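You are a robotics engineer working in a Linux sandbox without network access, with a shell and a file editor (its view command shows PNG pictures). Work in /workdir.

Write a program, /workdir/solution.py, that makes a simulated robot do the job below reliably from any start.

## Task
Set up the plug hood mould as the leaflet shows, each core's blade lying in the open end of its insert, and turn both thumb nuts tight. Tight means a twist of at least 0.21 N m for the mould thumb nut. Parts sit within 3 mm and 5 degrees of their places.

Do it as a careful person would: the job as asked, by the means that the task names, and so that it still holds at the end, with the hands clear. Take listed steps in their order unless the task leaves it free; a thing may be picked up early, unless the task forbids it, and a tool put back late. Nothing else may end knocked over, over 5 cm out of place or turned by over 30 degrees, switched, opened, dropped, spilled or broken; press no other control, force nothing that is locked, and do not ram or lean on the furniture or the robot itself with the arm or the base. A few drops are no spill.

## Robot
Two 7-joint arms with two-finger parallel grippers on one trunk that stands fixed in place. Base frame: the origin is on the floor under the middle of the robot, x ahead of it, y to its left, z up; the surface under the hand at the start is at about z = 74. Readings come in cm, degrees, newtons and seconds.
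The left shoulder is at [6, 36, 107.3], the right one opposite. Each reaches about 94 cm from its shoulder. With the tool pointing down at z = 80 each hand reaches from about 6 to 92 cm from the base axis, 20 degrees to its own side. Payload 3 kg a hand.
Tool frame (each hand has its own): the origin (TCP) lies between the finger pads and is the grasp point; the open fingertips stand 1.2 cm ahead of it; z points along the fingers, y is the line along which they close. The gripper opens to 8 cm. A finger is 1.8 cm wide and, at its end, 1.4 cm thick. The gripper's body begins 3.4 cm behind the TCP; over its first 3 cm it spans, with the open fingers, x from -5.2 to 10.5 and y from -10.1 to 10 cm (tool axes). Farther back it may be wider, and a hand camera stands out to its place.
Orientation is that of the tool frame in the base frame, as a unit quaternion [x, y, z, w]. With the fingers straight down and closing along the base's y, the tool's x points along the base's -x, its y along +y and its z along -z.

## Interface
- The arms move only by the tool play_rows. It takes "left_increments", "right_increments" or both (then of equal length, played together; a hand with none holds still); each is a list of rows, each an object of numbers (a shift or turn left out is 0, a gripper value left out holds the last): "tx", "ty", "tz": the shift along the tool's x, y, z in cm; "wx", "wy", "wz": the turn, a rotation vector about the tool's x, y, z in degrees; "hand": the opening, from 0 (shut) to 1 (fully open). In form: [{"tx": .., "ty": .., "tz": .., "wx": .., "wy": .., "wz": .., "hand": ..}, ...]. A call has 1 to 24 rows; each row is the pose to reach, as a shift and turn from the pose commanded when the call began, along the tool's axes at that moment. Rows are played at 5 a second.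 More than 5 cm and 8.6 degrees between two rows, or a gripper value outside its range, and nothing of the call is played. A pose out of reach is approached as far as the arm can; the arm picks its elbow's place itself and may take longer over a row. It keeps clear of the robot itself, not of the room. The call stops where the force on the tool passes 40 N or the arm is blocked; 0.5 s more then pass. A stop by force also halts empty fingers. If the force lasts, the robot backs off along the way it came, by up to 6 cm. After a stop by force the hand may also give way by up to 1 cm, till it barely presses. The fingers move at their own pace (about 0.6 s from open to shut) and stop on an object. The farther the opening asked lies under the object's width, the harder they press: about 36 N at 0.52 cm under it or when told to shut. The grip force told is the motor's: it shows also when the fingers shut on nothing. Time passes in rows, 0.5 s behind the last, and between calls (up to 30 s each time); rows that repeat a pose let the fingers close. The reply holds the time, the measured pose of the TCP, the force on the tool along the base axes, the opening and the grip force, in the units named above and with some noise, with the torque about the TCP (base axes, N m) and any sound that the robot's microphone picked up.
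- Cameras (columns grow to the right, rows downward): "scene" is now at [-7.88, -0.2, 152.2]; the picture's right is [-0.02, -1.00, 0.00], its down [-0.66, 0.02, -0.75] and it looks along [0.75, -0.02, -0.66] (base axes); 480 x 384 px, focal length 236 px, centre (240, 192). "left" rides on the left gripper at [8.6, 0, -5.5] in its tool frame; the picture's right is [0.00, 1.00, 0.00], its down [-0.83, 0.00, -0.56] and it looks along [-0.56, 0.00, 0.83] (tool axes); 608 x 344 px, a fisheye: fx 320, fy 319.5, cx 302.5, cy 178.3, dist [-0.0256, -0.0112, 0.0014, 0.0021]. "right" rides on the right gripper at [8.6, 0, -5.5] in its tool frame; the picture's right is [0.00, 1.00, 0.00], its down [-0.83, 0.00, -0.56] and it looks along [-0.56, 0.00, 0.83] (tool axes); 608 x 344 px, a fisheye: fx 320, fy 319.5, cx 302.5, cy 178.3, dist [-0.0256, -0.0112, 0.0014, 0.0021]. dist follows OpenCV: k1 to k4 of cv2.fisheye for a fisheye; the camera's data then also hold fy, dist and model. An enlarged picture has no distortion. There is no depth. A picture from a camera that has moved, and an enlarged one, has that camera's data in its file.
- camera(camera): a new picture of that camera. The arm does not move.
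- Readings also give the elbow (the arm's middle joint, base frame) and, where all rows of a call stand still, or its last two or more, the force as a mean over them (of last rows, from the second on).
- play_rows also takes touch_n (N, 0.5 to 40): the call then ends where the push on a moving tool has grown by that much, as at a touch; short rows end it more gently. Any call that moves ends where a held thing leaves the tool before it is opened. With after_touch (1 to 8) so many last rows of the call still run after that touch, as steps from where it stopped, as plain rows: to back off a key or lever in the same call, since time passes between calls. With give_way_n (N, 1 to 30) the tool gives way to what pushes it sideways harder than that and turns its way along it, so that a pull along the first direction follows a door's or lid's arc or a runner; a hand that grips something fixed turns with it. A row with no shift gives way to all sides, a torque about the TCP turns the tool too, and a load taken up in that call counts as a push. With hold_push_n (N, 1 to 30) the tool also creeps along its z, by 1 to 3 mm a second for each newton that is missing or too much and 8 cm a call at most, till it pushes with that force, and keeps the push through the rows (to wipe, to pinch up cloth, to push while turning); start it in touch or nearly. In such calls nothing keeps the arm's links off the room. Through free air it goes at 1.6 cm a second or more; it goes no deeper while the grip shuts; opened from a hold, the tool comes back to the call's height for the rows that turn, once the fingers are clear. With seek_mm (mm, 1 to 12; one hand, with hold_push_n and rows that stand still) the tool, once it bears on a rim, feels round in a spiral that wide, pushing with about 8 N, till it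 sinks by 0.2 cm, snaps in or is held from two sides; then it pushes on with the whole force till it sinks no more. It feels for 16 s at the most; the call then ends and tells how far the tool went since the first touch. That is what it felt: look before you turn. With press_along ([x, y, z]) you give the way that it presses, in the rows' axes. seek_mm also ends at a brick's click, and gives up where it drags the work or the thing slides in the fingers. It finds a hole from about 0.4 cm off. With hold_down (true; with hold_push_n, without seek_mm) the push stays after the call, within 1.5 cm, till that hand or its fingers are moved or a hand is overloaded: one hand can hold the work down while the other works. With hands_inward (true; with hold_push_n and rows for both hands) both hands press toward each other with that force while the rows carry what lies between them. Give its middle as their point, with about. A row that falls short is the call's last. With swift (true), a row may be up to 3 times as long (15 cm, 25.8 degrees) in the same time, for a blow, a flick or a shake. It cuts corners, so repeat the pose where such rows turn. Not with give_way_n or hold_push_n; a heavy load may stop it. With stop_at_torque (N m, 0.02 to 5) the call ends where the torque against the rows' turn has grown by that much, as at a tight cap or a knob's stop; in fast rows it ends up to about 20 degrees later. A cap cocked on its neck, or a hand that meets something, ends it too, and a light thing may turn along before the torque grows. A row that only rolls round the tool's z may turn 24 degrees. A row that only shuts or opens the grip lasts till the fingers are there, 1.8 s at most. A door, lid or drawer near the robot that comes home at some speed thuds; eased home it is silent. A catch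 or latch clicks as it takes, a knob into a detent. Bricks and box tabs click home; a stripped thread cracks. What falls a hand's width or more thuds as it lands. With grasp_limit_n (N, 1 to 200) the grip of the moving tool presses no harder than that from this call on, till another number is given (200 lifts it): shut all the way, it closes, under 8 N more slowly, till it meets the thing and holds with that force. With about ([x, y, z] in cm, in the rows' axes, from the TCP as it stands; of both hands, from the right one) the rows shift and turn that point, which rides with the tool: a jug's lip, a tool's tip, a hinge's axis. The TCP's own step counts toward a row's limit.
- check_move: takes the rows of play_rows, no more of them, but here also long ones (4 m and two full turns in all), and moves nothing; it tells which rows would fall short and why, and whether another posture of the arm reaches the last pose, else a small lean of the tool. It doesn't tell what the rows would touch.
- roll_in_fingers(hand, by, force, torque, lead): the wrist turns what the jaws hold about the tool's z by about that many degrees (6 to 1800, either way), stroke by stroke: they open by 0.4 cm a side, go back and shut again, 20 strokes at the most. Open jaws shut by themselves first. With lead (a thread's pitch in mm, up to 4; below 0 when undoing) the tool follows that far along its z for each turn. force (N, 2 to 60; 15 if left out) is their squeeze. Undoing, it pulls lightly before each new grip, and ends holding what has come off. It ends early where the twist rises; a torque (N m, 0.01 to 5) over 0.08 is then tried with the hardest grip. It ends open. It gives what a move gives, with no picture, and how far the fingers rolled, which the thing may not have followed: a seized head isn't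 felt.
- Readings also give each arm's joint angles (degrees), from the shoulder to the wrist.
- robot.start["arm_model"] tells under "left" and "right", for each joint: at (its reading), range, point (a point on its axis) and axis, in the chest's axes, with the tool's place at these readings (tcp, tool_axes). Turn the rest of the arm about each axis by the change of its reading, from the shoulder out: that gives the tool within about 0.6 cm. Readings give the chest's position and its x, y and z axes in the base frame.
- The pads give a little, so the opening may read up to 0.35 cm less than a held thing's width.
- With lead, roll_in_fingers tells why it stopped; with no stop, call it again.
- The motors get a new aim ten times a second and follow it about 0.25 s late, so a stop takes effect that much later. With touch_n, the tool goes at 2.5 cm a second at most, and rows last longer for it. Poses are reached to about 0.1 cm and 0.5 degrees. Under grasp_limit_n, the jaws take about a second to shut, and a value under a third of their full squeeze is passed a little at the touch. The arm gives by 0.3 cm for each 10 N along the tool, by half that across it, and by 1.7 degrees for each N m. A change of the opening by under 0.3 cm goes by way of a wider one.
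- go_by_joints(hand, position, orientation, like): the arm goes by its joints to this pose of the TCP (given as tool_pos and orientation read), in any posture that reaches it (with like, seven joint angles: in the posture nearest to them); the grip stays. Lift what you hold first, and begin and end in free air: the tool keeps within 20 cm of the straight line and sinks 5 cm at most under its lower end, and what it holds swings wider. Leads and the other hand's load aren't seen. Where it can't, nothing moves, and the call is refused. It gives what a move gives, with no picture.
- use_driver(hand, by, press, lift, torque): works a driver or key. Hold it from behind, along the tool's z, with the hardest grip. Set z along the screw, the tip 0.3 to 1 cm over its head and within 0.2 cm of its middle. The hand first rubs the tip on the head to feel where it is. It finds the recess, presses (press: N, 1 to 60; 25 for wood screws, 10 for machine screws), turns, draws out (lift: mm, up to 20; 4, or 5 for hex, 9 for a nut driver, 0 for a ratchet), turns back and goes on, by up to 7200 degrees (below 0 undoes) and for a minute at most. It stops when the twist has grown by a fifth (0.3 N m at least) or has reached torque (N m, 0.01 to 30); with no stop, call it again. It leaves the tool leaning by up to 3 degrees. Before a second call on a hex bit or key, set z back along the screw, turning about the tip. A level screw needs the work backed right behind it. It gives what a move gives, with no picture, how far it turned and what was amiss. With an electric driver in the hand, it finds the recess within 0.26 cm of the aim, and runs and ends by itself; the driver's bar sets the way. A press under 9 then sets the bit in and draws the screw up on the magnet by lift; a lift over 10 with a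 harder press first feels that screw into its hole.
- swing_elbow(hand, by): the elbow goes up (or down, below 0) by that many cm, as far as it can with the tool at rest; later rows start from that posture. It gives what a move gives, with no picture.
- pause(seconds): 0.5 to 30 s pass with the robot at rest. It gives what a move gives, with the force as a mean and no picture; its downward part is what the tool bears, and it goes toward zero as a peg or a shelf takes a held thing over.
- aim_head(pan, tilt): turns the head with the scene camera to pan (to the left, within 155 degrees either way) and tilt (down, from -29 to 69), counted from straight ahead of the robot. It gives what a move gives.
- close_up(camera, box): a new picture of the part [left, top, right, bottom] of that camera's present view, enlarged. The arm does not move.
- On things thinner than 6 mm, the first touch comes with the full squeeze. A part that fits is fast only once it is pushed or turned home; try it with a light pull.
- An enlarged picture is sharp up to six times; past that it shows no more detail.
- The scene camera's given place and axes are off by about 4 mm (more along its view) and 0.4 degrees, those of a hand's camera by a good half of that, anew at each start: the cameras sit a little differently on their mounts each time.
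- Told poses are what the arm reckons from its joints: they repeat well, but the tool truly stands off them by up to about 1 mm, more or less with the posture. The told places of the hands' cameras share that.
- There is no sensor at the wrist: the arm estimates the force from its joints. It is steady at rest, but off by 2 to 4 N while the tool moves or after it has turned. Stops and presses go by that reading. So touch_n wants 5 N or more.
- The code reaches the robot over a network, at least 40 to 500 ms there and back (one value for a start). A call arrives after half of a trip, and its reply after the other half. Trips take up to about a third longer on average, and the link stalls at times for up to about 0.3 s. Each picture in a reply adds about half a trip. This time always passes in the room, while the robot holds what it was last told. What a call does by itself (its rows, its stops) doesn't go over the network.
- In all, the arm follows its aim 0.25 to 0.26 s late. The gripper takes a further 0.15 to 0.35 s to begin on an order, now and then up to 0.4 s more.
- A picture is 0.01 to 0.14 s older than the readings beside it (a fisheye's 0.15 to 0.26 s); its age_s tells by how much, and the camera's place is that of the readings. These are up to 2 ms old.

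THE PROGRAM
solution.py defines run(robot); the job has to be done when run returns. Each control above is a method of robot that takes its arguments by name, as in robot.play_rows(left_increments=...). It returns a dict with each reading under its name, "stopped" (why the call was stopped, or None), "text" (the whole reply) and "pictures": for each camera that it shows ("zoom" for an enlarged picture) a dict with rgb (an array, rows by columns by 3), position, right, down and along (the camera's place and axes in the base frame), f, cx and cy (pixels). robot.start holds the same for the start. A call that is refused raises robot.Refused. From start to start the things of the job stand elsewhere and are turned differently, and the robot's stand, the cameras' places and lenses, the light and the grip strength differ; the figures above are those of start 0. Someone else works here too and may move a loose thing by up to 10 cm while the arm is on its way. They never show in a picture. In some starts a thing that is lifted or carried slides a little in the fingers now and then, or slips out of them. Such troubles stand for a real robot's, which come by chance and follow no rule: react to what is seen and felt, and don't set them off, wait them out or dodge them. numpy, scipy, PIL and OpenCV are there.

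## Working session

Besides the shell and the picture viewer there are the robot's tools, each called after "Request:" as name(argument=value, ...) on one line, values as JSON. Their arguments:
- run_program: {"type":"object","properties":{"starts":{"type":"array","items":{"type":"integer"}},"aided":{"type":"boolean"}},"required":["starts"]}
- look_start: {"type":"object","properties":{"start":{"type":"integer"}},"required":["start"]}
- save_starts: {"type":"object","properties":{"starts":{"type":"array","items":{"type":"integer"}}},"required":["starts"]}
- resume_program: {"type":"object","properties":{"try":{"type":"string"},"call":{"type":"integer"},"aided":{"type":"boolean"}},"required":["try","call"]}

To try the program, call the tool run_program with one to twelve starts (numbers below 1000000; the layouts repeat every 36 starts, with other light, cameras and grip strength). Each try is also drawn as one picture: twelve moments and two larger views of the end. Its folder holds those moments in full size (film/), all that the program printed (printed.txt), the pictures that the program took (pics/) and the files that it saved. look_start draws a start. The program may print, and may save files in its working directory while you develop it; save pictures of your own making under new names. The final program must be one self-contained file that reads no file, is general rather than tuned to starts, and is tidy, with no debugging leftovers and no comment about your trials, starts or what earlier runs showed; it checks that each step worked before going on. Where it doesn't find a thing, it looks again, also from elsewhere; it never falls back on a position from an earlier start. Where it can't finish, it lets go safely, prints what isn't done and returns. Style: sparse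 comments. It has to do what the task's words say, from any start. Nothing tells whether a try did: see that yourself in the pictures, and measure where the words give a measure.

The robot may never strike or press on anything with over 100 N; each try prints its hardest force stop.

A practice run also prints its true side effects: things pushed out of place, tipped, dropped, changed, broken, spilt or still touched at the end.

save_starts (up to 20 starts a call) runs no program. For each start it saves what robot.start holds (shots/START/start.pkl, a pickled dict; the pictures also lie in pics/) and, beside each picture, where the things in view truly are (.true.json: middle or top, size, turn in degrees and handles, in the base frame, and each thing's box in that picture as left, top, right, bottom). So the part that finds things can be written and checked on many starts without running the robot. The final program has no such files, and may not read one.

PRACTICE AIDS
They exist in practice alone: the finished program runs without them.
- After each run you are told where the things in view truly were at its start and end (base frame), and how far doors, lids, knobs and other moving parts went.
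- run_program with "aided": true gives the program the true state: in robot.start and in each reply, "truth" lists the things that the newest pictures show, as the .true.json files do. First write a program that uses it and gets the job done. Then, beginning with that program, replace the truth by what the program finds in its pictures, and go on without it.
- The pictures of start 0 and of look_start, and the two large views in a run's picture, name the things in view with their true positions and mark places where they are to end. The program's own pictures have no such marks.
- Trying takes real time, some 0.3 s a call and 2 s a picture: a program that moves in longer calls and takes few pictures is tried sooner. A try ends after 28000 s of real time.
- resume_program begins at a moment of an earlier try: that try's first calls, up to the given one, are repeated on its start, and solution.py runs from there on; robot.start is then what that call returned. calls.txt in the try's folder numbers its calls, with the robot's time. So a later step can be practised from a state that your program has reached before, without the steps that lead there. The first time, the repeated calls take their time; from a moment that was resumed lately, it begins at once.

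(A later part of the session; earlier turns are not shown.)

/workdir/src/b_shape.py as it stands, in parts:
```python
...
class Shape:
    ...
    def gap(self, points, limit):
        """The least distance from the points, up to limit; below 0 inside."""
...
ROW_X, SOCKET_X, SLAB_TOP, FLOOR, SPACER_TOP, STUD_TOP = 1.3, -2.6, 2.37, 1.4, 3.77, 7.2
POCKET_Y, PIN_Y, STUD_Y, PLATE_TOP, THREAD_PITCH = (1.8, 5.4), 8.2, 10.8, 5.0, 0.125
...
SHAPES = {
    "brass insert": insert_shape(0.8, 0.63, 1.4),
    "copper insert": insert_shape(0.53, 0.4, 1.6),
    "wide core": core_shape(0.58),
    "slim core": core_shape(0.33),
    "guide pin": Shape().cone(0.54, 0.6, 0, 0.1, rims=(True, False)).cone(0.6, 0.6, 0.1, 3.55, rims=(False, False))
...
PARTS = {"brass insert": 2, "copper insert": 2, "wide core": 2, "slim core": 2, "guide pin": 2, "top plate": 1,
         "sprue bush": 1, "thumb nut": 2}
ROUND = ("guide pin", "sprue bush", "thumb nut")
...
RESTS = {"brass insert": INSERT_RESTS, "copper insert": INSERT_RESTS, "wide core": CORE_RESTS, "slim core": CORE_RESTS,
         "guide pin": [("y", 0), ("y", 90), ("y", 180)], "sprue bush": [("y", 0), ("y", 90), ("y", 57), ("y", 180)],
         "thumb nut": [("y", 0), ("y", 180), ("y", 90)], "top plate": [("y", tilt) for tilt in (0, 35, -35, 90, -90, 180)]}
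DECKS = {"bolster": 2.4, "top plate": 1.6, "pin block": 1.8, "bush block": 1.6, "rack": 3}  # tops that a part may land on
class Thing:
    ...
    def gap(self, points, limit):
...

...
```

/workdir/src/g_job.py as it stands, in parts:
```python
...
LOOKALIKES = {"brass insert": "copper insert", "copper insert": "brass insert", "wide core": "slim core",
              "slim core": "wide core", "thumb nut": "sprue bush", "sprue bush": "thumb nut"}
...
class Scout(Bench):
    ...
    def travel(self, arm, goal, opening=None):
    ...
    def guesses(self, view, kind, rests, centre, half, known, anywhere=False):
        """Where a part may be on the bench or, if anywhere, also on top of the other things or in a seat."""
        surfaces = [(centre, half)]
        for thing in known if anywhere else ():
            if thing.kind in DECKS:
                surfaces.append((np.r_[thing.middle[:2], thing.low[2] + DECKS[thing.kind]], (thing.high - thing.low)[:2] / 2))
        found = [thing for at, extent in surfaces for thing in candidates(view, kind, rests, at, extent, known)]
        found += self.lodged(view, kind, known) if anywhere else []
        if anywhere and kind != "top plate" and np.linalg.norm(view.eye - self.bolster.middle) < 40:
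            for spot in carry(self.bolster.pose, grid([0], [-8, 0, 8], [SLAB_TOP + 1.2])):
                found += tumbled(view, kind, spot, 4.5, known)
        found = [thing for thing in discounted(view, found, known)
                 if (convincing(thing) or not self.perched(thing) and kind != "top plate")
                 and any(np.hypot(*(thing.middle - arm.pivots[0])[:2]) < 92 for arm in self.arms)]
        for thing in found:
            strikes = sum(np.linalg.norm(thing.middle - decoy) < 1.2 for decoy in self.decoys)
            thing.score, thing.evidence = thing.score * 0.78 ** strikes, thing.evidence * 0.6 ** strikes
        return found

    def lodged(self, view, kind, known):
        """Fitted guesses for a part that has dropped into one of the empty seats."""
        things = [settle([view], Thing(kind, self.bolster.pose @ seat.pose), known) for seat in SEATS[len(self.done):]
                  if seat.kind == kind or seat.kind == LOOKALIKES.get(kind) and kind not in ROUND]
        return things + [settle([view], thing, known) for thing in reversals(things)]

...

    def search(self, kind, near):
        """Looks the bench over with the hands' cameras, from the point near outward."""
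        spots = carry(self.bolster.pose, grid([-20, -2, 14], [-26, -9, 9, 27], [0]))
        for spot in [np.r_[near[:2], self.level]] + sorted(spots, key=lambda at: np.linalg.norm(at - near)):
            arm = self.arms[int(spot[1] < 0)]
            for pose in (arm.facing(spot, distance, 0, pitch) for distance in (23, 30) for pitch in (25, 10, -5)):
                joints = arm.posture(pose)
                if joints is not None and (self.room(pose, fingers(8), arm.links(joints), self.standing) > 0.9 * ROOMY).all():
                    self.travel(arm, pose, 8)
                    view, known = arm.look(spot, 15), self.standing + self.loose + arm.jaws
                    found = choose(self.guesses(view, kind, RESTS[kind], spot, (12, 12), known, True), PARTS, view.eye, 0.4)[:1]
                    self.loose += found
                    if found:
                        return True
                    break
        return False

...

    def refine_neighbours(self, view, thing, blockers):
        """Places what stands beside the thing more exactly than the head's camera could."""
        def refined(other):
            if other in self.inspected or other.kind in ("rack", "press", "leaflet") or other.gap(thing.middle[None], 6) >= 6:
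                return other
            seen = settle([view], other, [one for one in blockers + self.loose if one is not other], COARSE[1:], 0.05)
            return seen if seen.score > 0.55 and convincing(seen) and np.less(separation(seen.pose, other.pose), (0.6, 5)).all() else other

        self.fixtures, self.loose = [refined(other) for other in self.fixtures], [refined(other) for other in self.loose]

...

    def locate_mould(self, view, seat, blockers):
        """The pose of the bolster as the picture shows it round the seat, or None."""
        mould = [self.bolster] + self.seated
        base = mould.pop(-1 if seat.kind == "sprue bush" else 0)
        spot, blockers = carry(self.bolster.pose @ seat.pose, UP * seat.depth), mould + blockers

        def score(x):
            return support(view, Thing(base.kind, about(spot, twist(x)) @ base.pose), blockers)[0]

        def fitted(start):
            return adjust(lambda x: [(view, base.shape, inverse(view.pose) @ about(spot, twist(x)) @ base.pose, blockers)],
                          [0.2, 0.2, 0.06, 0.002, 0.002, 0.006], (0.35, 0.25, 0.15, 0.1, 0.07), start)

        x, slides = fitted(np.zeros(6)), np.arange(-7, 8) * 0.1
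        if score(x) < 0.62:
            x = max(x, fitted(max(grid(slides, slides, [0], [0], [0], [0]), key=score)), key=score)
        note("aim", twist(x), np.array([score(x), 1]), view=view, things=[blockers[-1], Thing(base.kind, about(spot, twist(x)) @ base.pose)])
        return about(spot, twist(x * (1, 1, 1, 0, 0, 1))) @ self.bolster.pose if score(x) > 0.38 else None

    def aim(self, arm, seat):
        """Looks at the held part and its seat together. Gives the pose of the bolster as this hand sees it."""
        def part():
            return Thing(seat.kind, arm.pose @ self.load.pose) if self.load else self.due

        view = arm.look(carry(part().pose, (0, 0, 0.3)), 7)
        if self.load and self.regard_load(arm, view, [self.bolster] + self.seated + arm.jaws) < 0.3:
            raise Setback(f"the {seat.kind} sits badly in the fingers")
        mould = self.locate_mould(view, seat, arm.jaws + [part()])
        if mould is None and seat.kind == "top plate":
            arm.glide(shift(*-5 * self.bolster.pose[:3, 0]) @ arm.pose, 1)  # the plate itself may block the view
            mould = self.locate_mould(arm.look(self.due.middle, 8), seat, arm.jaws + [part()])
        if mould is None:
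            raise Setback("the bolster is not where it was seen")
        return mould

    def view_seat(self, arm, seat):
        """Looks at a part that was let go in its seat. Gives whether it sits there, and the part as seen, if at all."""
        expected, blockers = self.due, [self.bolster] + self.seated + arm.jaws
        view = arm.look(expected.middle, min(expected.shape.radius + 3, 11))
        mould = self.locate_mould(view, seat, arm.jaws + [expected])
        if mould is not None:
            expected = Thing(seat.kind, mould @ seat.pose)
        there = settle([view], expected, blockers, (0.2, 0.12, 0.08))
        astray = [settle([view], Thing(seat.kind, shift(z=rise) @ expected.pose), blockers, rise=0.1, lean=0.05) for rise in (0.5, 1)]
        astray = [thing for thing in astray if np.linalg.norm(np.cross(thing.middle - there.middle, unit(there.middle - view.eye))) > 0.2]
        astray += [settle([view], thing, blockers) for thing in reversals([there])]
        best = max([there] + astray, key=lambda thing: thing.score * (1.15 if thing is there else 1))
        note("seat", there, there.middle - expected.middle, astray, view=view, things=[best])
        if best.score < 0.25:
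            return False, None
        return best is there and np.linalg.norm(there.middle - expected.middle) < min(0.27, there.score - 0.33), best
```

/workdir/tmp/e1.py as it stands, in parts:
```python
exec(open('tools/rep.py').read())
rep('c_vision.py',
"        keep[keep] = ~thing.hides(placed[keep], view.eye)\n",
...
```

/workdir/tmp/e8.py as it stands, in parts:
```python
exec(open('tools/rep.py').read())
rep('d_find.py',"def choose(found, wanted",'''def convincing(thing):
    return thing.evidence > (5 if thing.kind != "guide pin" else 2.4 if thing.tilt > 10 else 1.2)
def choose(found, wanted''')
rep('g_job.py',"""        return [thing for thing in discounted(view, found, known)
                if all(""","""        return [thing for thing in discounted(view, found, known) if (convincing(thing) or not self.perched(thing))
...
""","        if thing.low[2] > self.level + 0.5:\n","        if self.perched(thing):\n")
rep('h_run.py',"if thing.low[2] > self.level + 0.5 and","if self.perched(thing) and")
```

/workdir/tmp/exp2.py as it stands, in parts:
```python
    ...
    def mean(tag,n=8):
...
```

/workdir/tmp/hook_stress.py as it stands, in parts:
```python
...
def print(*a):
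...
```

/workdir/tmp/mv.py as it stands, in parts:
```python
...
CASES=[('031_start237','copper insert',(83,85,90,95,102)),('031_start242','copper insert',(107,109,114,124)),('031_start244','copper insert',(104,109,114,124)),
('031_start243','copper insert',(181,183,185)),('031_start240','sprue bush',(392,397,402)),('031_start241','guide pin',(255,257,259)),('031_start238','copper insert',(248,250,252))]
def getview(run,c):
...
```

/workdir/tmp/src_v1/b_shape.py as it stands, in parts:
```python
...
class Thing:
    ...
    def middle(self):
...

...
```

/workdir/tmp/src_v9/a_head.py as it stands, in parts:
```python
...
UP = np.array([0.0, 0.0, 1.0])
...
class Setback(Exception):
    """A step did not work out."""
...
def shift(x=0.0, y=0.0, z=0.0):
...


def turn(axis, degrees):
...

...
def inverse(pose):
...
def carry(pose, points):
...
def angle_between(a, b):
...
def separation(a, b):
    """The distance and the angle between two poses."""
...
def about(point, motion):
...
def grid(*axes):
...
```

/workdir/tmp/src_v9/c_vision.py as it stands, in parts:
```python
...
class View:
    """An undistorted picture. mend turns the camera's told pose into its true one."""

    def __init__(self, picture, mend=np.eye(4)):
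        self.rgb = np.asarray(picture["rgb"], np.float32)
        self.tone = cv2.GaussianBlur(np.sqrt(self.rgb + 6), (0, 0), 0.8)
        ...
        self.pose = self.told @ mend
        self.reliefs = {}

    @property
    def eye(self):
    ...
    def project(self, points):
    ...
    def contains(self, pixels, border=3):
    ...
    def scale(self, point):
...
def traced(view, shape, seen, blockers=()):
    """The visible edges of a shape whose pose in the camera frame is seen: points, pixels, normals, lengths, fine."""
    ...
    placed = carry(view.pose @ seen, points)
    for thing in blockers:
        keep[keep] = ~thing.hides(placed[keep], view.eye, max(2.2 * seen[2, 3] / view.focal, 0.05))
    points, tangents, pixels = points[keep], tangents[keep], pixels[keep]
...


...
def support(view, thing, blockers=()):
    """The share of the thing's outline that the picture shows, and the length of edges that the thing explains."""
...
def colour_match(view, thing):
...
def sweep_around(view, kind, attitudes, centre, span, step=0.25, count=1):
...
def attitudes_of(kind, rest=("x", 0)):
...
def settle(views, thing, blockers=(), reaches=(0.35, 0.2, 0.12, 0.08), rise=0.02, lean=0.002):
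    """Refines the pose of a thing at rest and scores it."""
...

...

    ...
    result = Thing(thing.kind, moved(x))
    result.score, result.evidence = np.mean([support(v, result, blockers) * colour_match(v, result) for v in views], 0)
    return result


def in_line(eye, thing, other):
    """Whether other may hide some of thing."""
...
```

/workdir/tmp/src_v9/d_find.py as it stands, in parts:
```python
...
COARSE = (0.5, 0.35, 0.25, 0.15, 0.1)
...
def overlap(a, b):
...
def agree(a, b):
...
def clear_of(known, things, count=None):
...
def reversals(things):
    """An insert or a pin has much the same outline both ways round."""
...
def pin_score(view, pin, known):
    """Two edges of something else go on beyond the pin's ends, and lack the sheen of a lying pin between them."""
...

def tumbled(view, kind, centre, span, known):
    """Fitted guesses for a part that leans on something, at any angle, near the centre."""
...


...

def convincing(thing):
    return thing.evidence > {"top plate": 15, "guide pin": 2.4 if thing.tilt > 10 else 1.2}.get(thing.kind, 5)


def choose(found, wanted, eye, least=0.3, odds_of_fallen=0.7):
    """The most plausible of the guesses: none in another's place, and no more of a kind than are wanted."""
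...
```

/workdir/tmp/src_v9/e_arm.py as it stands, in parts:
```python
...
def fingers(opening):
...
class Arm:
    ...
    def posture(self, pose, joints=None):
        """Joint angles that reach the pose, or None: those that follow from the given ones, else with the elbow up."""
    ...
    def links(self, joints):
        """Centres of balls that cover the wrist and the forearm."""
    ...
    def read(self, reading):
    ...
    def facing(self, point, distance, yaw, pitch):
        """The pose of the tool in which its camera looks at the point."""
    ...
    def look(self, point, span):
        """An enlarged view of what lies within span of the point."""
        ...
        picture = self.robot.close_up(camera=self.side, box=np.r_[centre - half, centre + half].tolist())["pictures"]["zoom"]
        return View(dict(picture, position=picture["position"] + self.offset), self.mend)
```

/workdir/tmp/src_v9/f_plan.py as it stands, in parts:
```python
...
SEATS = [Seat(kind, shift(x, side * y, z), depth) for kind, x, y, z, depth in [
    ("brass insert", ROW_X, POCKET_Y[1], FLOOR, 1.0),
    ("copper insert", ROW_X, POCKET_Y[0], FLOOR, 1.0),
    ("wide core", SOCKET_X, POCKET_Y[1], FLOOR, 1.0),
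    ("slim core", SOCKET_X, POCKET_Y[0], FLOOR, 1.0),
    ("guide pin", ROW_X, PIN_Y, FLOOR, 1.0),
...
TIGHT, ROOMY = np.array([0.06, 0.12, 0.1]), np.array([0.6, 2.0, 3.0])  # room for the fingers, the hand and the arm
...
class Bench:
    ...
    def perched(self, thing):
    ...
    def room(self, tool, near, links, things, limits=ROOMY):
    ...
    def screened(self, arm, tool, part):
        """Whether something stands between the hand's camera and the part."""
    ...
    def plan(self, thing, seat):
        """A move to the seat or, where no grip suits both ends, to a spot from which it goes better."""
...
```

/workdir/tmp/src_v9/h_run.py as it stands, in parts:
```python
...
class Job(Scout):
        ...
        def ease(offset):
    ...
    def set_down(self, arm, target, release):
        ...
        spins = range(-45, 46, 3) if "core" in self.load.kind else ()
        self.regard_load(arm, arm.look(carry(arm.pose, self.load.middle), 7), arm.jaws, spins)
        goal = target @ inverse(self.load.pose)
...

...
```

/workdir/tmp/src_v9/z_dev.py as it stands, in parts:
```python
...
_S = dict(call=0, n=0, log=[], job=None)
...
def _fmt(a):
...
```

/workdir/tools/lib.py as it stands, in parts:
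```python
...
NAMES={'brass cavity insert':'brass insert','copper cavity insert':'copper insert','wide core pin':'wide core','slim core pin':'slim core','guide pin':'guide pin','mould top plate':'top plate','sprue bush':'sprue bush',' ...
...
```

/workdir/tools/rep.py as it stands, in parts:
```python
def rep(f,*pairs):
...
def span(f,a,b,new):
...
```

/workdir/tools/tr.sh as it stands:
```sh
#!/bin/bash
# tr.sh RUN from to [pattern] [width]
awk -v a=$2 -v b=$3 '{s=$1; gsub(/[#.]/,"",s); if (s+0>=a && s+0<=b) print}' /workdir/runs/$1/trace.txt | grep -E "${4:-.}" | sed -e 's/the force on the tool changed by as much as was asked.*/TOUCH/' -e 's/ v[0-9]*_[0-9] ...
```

View /workdir/tmp/p.png

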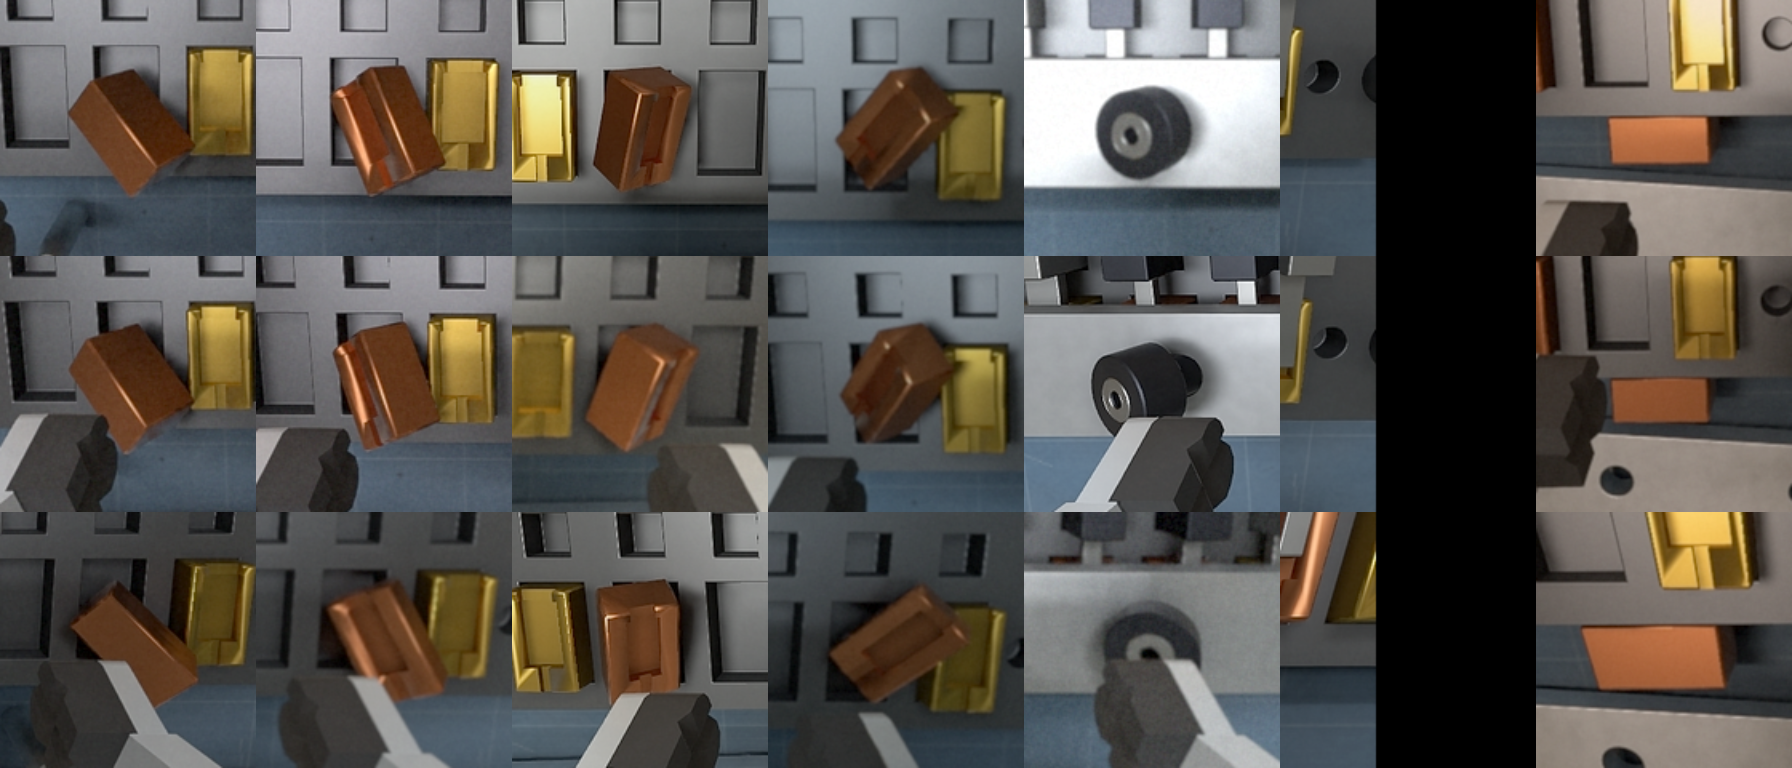

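```bash
cd /workdir && cp -r src tmp/src_v10 && cat > tmp/e.py <<'E'
exec(open('tools/rep.py').read())
rep('c_vision.py','''mend turns the camera's told pose into its true one."""

    def __init__(self, picture, mend=np.eye(4)):''','''mend turns the camera's told pose into its true one; jaws stand in front of it."""

    def __init__(self, picture, mend=np.eye(4), jaws=()):''',
'''        self.reliefs = {}
''','''        self.jaws, self.reliefs = jaws, {}
''',
'''    for thing in blockers:
        keep[keep]''','''    for thing in (*blockers, *view.jaws):
        keep[keep]''',
'''    result.score, result.evidence = np.mean([support(v, result, blockers) * colour_match(v, result) for v in views], 0)
''','''    score, evidence = sum(support(view, result, blockers) * colour_match(view, result) for view in views)
    result.score, result.evidence = score / len(views), evidence / np.sqrt(len(views))
''')
rep('e_arm.py','''+ self.offset), self.mend)''','''+ self.offset), self.mend, self.jaws)''')
span('d_find.py','def tumbled(','def convincing(','''def tumbled(views, kind, centre, span, known):
    """Fitted guesses for a part that leans on something, at any angle, near the centre."""
    attitudes, found = [], []
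    for tilt in range(15, 180, 15):
        spins = [0] if kind in ROUND else np.linspace(0, 360, 4 * round(5 * np.sin(np.radians(tilt))), endpoint=False)
        attitudes += [turn("z", yaw) @ turn("y", tilt) @ turn("z", spin) @ shift(*-SHAPES[kind].middle)
                      for yaw in range(0, 360, 15) for spin in spins]
    for view in views:
        rough = [thing for first in range(11) for thing in sweep_around(view, kind, attitudes[first::11], centre, span, 0.3, 6)]
        for thing in rough:
            thing.score *= colour_match(view, thing)
        found += [settle(views, thing, known, COARSE, 0.5, 0.15) for thing in best_of(discounted([view], rough, known), 16)]
    flips = [Thing(kind, thing.pose @ about(thing.shape.middle, turn("z", end) @ turn("x", side)))
             for thing in best_of(found, 3) for end in (0, 180) for side in range(0, 360, 90 if "insert" in kind else 180)]
    found += [settle(views, thing, known, rise=0.3, lean=0.1) for thing in flips]
    return [thing for thing in clear_of([other for other in known if other.kind not in ("bolster", "top plate")], found)
            if abs(thing.middle[2] - centre[2]) < 2 and any(other.gap(carry(thing.pose, thing.shape.corners), 1) < 0.5 for other in known)]


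def discounted(views, things, known):
    """Lowers the scores of guesses by what they owe to the edges of known things."""
    def marks(view, thing):
        others = [other for other in known if other is not thing and in_line(view.eye, thing, other)]
        _, pixels, normals, lengths, _ = traced(view, thing.shape, inverse(view.pose) @ thing.pose, others)
        return np.c_[pixels, 5 * normals[:, 0] ** 2 - 5 * normals[:, 1] ** 2, 10 * normals.prod(1)], lengths

    for view in views:
        taken = KDTree(np.vstack([marks(view, other)[0] for other in known]))
        for thing in things:
            mine, lengths = marks(view, thing)
            owed = 0.5 * lengths @ (taken.query(mine)[0] < 1 + 0.16 * view.scale(thing.middle))
            thing.score -= owed / (lengths.sum() + 0.4) / len(views)
            thing.evidence -= owed / np.sqrt(len(views))
    return things


''')
rep('g_job.py','''            for spot in carry(self.bolster.pose, grid([0], [-8, 0, 8], [SLAB_TOP + 1.2])):
                found += tumbled(view, kind, spot, 4.5, known)
        found = [thing for thing in discounted(view, found, known)''','''            heights = (SLAB_TOP + 1.2, PLATE_TOP + 0.9)[:1 + (kind in ("sprue bush", "thumb nut"))]
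            for spot in carry(self.bolster.pose, grid([0], [-8, 0, 8], heights)):
                found += tumbled([view], kind, spot, 4.5, known)
        found = [thing for thing in discounted([view], found, known)''',
'''[self.bolster] + self.seated + arm.jaws) < 0.3''','''[self.bolster] + self.seated) < 0.3''',
'''self.locate_mould(view, seat, arm.jaws + [part()])''','''self.locate_mould(view, seat, part())''',
'''8), seat, arm.jaws + [part()])''','''8), seat, part())''',
'''self.due, [self.bolster] + self.seated + arm.jaws''','''self.due, [self.bolster] + self.seated''',
'''self.locate_mould(view, seat, arm.jaws + [expected])''','''self.locate_mould(view, seat, expected)''',
'''def locate_mould(self, view, seat, blockers):''','''def locate_mould(self, view, seat, part):''',
'''UP * seat.depth), mould + blockers''','''UP * seat.depth), mould + [part]''')
rep('h_run.py','''7), arm.jaws, spins)''','''7), [], spins)''')
span('g_job.py','    def search(','    def refine_neighbours(','''    def peer(self, arm, poses, point, span):
        """Looks at the point from the first of the poses that the hand can take with ease. Gives the view or None."""
        for pose in poses:
            joints = arm.posture(pose)
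            if joints is not None and (self.room(pose, fingers(8), arm.links(joints), self.others(None)) > 0.9 * ROOMY).all():
                self.travel(arm, pose, 8)
                return arm.look(point, span)
        return None

    def search(self, kind, near):
        """Looks the bench over with the hands' cameras, from the point near outward."""
        spots = carry(self.bolster.pose, grid([-20, -2, 14], [-26, -9, 9, 27], [0]))
        for spot in [np.r_[near[:2], self.level]] + sorted(spots, key=lambda at: np.linalg.norm(at - near)):
            arm = self.arms[int(spot[1] < 0)]
            view = self.peer(arm, [arm.facing(spot, distance, 0, pitch) for distance in (23, 30) for pitch in (25, 10, -5)], spot, 15)
            found = view and choose(self.guesses(view, kind, RESTS[kind], spot, (12, 12), self.others(None), True), PARTS, view.eye, 0.4)
            if found:
                self.loose.append(found[0])
                return True
        return False

    def look_around(self, arm, thing, view):
        """The view and up to two more of the thing, from other sides."""
        def novelty(pose):
            way = (pose @ arm.mount)[:3, 3] - thing.middle
            apart = min(35, *(angle_between(way, view.eye - thing.middle) for view in views))
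            return apart - 0.3 * angle_between(way, UP) - np.linalg.norm(way) - separation(arm.pose, pose)[1] / 40

        views, hover, opening = [view], self.bound_for, arm.opening
        poses = [arm.facing(thing.middle, *stance) for stance in grid([17, 22], range(-120, 121, 30), [25, 10, -5])]
        poses = [pose for pose in poses if not self.screened(arm, pose, thing)]
        for _ in range(2):
            views += filter(None, [self.peer(arm, sorted(poses, key=novelty, reverse=True), thing.middle, 6.5)])
        self.travel(arm, hover, opening)
        return views

    def recognise(self, views, thing):
        """What close views show where the thing was seen, the most plausible first."""
        blockers, askew = self.standing, self.perched(thing)
        spots = [np.r_[thing.middle[:2], level] for level in (self.level, thing.low[2])[:1 + askew]]
        decks = [other for other in self.loose if other.kind in DECKS]
        found = [settle(views, guess, blockers, rise=0.05)
                 for kind in {thing.kind, LOOKALIKES.get(thing.kind, thing.kind)} for rest in RESTS[kind] for spot in spots for view in views
                 for guess in clear_of(self.fixtures + self.seated + decks + [self.bolster] * (spot is spots[0]),
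                                       sweep_around(view, kind, attitudes_of(kind, rest), spot, 3, 0.15, 4), 2)]
        found += [settle(views, guess, blockers, rise=0.05) for guess in reversals(found)]
        found.append(settle(views, thing, blockers, (0.15, 0.1, 0.08), 0.05))
        if askew:
            found += [settle(views, guess, blockers, rise=0.15, lean=0.1) for guess in best_of(found, 3) + [thing]]
            found += self.lodged(views, thing.kind, blockers)
        if len(views) > 1:
            found += tumbled(views, thing.kind, thing.middle, 3, blockers + self.loose)
        found = discounted(views, found, blockers + decks)
        for pin in found if thing.kind == "guide pin" else ():
            if pin.tilt > 10:
                pin.score = np.mean([pin_score(view, pin, blockers) for view in views])
            if agree(pin, thing):
                pin.score += 0.12  # it mirrors the mat and is faint, but two sightings agree
                pin.evidence += 0.6 * (pin.tilt < 10)
        found = [guess for guess in found if convincing(guess) or agree(guess, thing) and guess.evidence > 3.8]
        return choose(found, PARTS, views[0].eye, 0.45, 1)

    def inspect(self, arm, thing):
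        """Takes a close look at a loose part, from several sides if it is hard to make out, and notes how it lies."""
        def own(things):
            things = [new for new in things if new.kind == thing.kind]
            return min(things, key=lambda new: any(agree(new, other) for other in self.loose), default=None)

        self.loose.remove(thing)
        view = arm.look(thing.middle, min(thing.shape.radius + 3.5, 11))
        seen = self.recognise([view], thing)
        best = own(seen) or next(iter(seen), None)
        if thing.kind != "top plate" and (not best or best.score < 0.55 or self.perched(best)):
            seen = self.recognise(self.look_around(arm, thing, view), thing)
        best = own(seen)
        for new in seen[:1] + [best] * bool(best):
            self.loose = [other for other in self.loose if other is not new and not overlap(other, new)] + [new]
            self.inspected.append(new)
        if not best:
            self.decoys.append(thing.middle)
            raise Setback(f"the {thing.kind} is not where it was seen")
        self.refine_neighbours(view, best)
        return best

''')
rep('g_job.py','def refine_neighbours(self, view, thing, blockers):','def refine_neighbours(self, view, thing):',
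'[one for one in blockers + self.loose if one is not other]','[one for one in self.others(None) if one is not other]',
'''    def lodged(self, view, kind, known):''','''    def lodged(self, views, kind, known):''',
'''things = [settle([view], Thing(kind, self.bolster.pose @ seat.pose), known) for''','''things = [settle(views, Thing(kind, self.bolster.pose @ seat.pose), known) for''',
'''things + [settle([view], thing, known) for thing in reversals(things)]''','''things + [settle(views, thing, known) for thing in reversals(things)]''',
'self.lodged(view, kind, known) if','self.lodged([view], kind, known) if')
E
python3 tmp/e.py; grep -n "jaws" src/*.py | cut -c1-160
cat > tmp/mv2.py <<'E'
__name__='x'
exec(open('tmp/mv.py').read())
ims=[]
for run,kind,calls in CASES[int(sys.argv[1])::2]:
    V=[getview(run,c) for c in calls[:3]]; j=V[0][0]; views=[v[2] for v in V]
    t=max([t for t in _S['truth'] if NAMES.get(t['name'])==kind],key=lambda t:t['tilt'])
    j.loose=[u for u in j.loose if u.kind!=kind]
    views=[v for v in views if v.contains(v.project(np.array(t['centre'])))]
    guess=Thing(kind,shift(*np.array(t['centre'])+(.4,-.3,.5))@turn('x',70)@shift(*-SHAPES[kind].middle))
    t0=time.time(); seen=j.recognise(views,guess)
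    print(run,len(views),_fmt(seen[:2]),'%.0fs'%(time.time()-t0),flush=True)
    if seen:
        j.loose.append(seen[0]); t0=time.time(); print('     ',_fmt(j.plan(seen[0],SEATS[len(j.done)])),'%.0fs'%(time.time()-t0))
E
export OMP_NUM_THREADS=1; (python3 tmp/mv2.py 0 > tmp/o0 2>&1 & python3 tmp/mv2.py 1 > tmp/o1 2>&1; wait); cat tmp/o0 tmp/o1 | cut -c1-250
```

```text
src/c_vision.py:11:    """An undistorted picture. mend turns the camera's told pose into its true one; jaws stand in front of it."""
src/c_vision.py:13:    def __init__(self, picture, mend=np.eye(4), jaws=()):
src/c_vision.py:20:        self.jaws, self.reliefs = jaws, {}
src/c_vision.py:106:    for thing in (*blockers, *view.jaws):
src/e_arm.py:71:    def jaws(self):
src/e_arm.py:215:        return View(dict(picture, position=picture["position"] + self.offset), self.mend, self.jaws)
031_start237 3 [copper insert[65.21  1.22 77.54] h-137 t111 s0.68 e12.1 {0.01 0.12 0.04 h0 T112}] 10s
      Move(left c5.14 w2.0 hc1.5 open4.2/3.2 pick y46 l26 end y-0 l7 SHIFT sl0 at[-1.2 -1.2  1. ]) 2s
031_start244 3 [copper insert[69.25  7.26 77.37] h-11 t42 s0.57 e15.3 {-0.05 -0.04 0.07 h0 T41}] 10s
      Move(left c3.76 w4.0 hc0.8 open6.2/5.2 pick y-94 l29 end y-90 l15 SEAT sl0 at[-0.  -0.5  2.3]) 1s
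031_start240 3 [sprue bush[64.43 -1.4  79.69] h-90 t28 s0.69 e10.2 {0.03 -0.00 -0.11 h0 T29}] 5s
      Move(left c1.62 w2.8 hc0.1 open5.0/4.0 pick y-90 l28 end y-90 l0 SEAT sl0 at[0.  0.  2.4]) 1s
031_start238 3 [copper insert[68.57 -7.6  75.16] h91 t90 s0.57 e5.3 {0.07 0.00 -0.04 h0 T90}] 8s
      Move(right c8.06 w4.0 hc0.1 open6.2/5.2 pick y-179 l23 end y120 l53 SHIFT sl0 at[0.  0.3 1.6]) 2s
031_start242 3 [copper insert[64.71  1.62 77.41] h23 t36 s0.54 e14.2 {0.01 0.02 0.01 h0 T39}] 9s
      Move(right c4.26 w4.0 hc0.9 open4.8/5.2 pick y116 l21 end y90 l22 SEAT sl0 at[0.  0.5 2.4]) 2s
031_start243 3 [copper insert[63.45 11.53 77.47] h-38 t35 s0.50 e12.8 {-0.05 -0.07 0.07 h0 T36}] 9s
      Move(right c4.30 w4.0 hc1.8 open4.8/5.2 pick y40 l35 end y90 l0 SEAT sl0 at[0.  1.2 2.4]) 2s
Traceback (most recent call last):
  File "/workdir/tmp/mv2.py", line 10, in <module>
    t0=time.time(); seen=j.recognise(views,guess)
                         ~~~~~~~~~~~^^^^^^^^^^^^^
  File "/workdir/src/g_job.py", line 195, in recognise
    found.append(settle(views, thing, blockers, (0.15, 0.1, 0.08), 0.05))
                 ~~~~~~^^^^^^^^^^^^^^^^^^^^^^^^^^^^^^^^^^^^^^^^^^^^^^^^^
  File "/workdir/src/c_vision.py", line 242, in settle
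    score, evidence = sum(support(view, result, blockers) * colour_match(view, result) for view in views)
    ^^^^^^^^^^^^^^^
TypeError: cannot unpack non-iterable int object
```

```bash
cd /workdir && tools/tr.sh 031_start241 250 340 'plan|inspect|Setback|TOUCH|stopp|search|load|aim' 290
```

```text
#259 search guide pin [64.17 -9.26 81.1 ] -> True (3.0s) 
#259 plan guide pin[ 76.9  -18.41  74.59] h1 t90 s0.47 e1.3 {WRONG 12.60 -10.31 -3.11 h0 T47} guide pin@-8.2 -> None (1.1s) 
#268 plan guide pin[66.75 19.39 74.59] h21 t90 s0.43 e2.3 {-0.05 -0.11 -0.01 h0 T90} guide pin@-8.2 -> Move(left c14.97 w1.2 hc1.9 open3.4/2.4 pick y21 l23 end y-15 l60 SHIFT sl0 at[0.7 0.  2.7]) (0.6s) 
#271 inspect left guide pin[66.75 19.39 74.59] h21 t90 s0.43 e2.3 {-0.05 -0.11 -0.01 h0 T90} -> guide pin[66.82 19.5  74.6 ] h22 t90 s0.93 e5.3 {0.02 -0.00 -0.00 h0 T90} (0.2s) 
#271 plan guide pin[66.82 19.5  74.6 ] h22 t90 s0.93 e5.3 {0.02 -0.00 -0.00 h0 T90} guide pin@-8.2 -> Move(left c9.72 w1.2 hc1.9 open3.4/2.4 pick y22 l23 end y-15 l60 SHIFT sl0 at[0.7 0.  2.7]) (0.7s) 
#281 load [-0.14 -0.07 -0.08  0.01 -0.31 -0.05] 0.725 slid [-0.5  -0.08  0.91  0.05 24.21 -0.09] 0.835 guide pin[45.08  2.8  77.54] h-15 t8 s0.73 e0.0 {-0.12 -0.10 0.14 h0 T8}
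#285 plan guide pin[44.96  2.96 76.14] h-15 t8 s0.00 e0.0 {-0.44 -0.04 0.04 h0 T0} guide pin@-8.2 -> Move(left c0.73 w1.2 hc0.0 open3.4/2.4 pick y-61 l14 end y-90 l8 SEAT sl0 at[0.  0.  2.8]) (1.6s) 
#288 inspect left guide pin[44.96  2.96 76.14] h-15 t8 s0.00 e0.0 {-0.44 -0.04 0.04 h0 T0} -> guide pin[45.36  2.86 76.06] h-180 t0 s0.95 e6.3 {-0.04 -0.14 -0.04 h0 T0} (0.2s) 
#288 plan guide pin[45.36  2.86 76.06] h-180 t0 s0.95 e6.3 {-0.04 -0.14 -0.04 h0 T0} guide pin@-8.2 -> Move(left c0.46 w1.2 hc0.2 open3.4/2.4 pick y-75 l0 end y-90 l0 SEAT sl0 at[0.  0.  3.3]) (1.1s) 
#290 inspect left guide pin[45.36  2.86 76.06] h-180 t0 s0.95 e6.3 {-0.04 -0.14 -0.04 h0 T0} -> guide pin[45.31  2.87 76.08] h0 t0 s0.89 e5.1 {-0.09 -0.13 -0.02 h0 T0} (0.2s) 
#290 plan guide pin[45.31  2.87 76.08] h0 t0 s0.89 e5.1 {-0.09 -0.13 -0.02 h0 T0} guide pin@-8.2 -> Move(left c0.46 w1.2 hc0.2 open3.4/2.4 pick y-75 l0 end y-90 l0 SEAT sl0 at[0.  0.  3.3]) (1.0s) 
#298 load [-0.   -0.09  0.03 -0.27 -0.18 -0.  ] 0.576 slid [-0.03 -0.1   0.04 -0.46 -1.18 -0.01] 0.574 guide pin[64.22 -9.4  79.8 ] h90 t1 s0.58 e0.0 {-0.08 -0.10 -0.00 h0 T2}
#298 aim [-0.03 -0.    0.05 -0.13  0.   -0.09] [0.74 1.  ]
   .300 play l n16 {'touch_n': 7} t623 [64.31, -9.38, 80.44] F [-1.0, -2.7, 0.9] w 1.13 23.3 q [23, 56, 20, 75, -22, 53, -42] stopped in row 7 (left hand): TOUCH
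   .301 play l n15 {'touch_n': 7} t625 [64.31, -9.3, 80.4] F [0.5, -2.4, 3.0] w 1.13 23.0 q [23, 56, 20, 75, -21, 53, -42] stopped in row 6 (left hand): TOUCH
#304 load [ 0.05  0.01  0.05  0.1  -0.02  0.  ] 0.243 slid! [  0.03   0.05   0.08   0.22 -19.79   0.02] 0.659 guide pin[64.17 -9.58 79.33] h90 t19 s0.66 e0.0 {-0.03 -0.18 -0.07 h0 T20}
#304 aim [ 0.02  0.03  0.05 -0.1  -0.02 -0.09] [0.78 1.  ]
#306 load [-0.04 -0.02 -0.01  0.03 -0.56  0.01] 0.432 slid [ 0.03 -0.01 -0.06  0.05 -1.98  0.02] 0.474 guide pin[64.21 -9.41 79.67] h90 t0 s0.43 e0.0 {-0.09 -0.11 -0.13 h0 T3}
#306 aim [-0.03  0.04  0.06 -0.11  0.03 -0.05] [0.78 1.  ]
   .308 play l n19 {'touch_n': 7} t632 [64.29, -9.15, 80.18] F [-0.7, -0.9, 0.8] w 1.13 23.1 q [35, 67, 12, 52, -27, 78, -39] stopped in row 9 (left hand): TOUCH
   .309 play l n12 {'touch_n': 7} t634 [64.29, -9.12, 80.15] F [-0.5, -3.9, 1.6] w 1.13 23.2 q [35, 67, 12, 52, -27, 78, -39] stopped in row 7 (left hand): TOUCH
   .312 play l n12 {'touch_n': 7} t637 [64.5, -9.16, 80.1] F [-1.9, 1.4, 2.2] w 1.13 23.1 q [36, 67, 12, 50, -27, 79, -39] stopped in row 3 (left hand): TOUCH
   .313 play l n11 {'touch_n': 7} t639 [64.53, -9.17, 80.06] F [2.2, 2.3, 0.4] w 1.13 23.1 q [36, 67, 12, 51, -27, 79, -39] stopped in row 6 (left hand): TOUCH
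   .316 play l n13 {'touch_n': 7} t643 [64.34, -9.16, 80.17] F [-1.1, 2.7, 1.5] w 1.13 22.7 q [36, 67, 12, 51, -27, 78, -39] stopped in row 6 (left hand): TOUCH
   .317 play l n12 {'touch_n': 7} t645 [64.38, -9.17, 80.15] F [1.2, 3.2, 1.8] w 1.13 22.7 q [36, 67, 12, 51, -27, 79, -39] stopped in row 7 (left hand): TOUCH
   .320 play l n13 {'touch_n': 7} t648 [64.24, -9.15, 80.17] F [-2.3, 3.4, -0.1] w 1.13 23.1 q [35, 66, 12, 52, -27, 78, -39] stopped in row 5 (left hand): TOUCH
   .321 play l n12 {'touch_n': 7} t650 [64.26, -9.16, 80.16] F [0.7, 4.3, 2.2] w 1.13 23.5 q [35, 66, 12, 52, -27, 78, -39] stopped in row 6 (left hand): TOUCH
   .324 play l n13 {'touch_n': 7} t654 [64.16, -9.16, 80.14] F [1.0, 4.3, 1.1] w 1.13 23.4 q [36, 66, 12, 53, -27, 78, -39] stopped in row 5 (left hand): TOUCH
   .325 play l n12 {'touch_n': 7} t655 [64.16, -9.16, 80.14] F [0.8, 2.5, 1.0] w 1.13 23.5 q [36, 66, 12, 52, -27, 78, -39] stopped in row 4 (left hand): TOUCH
   .328 play l n12 {'touch_n': 7} t658 [64.28, -9.2, 80.22] F [1.6, 0.6, -0.2] w 1.13 22.7 q [36, 67, 12, 51, -27, 79, -39] stopped in row 3 (left hand): TOUCH
   .329 play l n12 {'touch_n': 7} t660 [64.36, -9.2, 80.2] F [-0.1, -0.1, -1.1] w 1.13 22.6 q [36, 67, 12, 51, -27, 79, -39] stopped in row 6 (left hand): TOUCH
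   .332 play l n13 {'touch_n': 7} t664 [64.4, -9.25, 80.2] F [-1.0, 5.4, 0.8] w 1.13 23.1 q [36, 67, 12, 50, -27, 79, -39] stopped in row 6 (left hand): TOUCH
   .333 play l n12 {'touch_n': 7} t665 [64.44, -9.24, 80.22] F [1.4, 1.1, 1.5] w 1.13 23.4 q [36, 67, 12, 50, -27, 79, -39] stopped in row 5 (left hand): TOUCH
#336 load [ 0.1  -0.02  0.12  0.03 -0.26  0.02] 0.284 slid! [  0.22  -0.    -0.09   0.   -30.68   0.  ] 0.688 guide pin[64.23 -9.78 79.71] h90 t30 s0.69 e0.0 {-0.17 -0.38 0.01 h0 T23}
#336 aim [-0.06  0.    0.04 -0.12  0.05 -0.11] [0.76 1.  ]
#340 load [-0.05 -0.01 -0.03 -0.    0.07 -0.01] 0.691 slid [-0.08 -0.01 -0.01 -0.    0.23 -0.01] 0.693 guide pin[45.02 -3.03 77.53] h90 t0 s0.69 e0.0 {-0.08 -0.33 -0.17 h0 T7}
```

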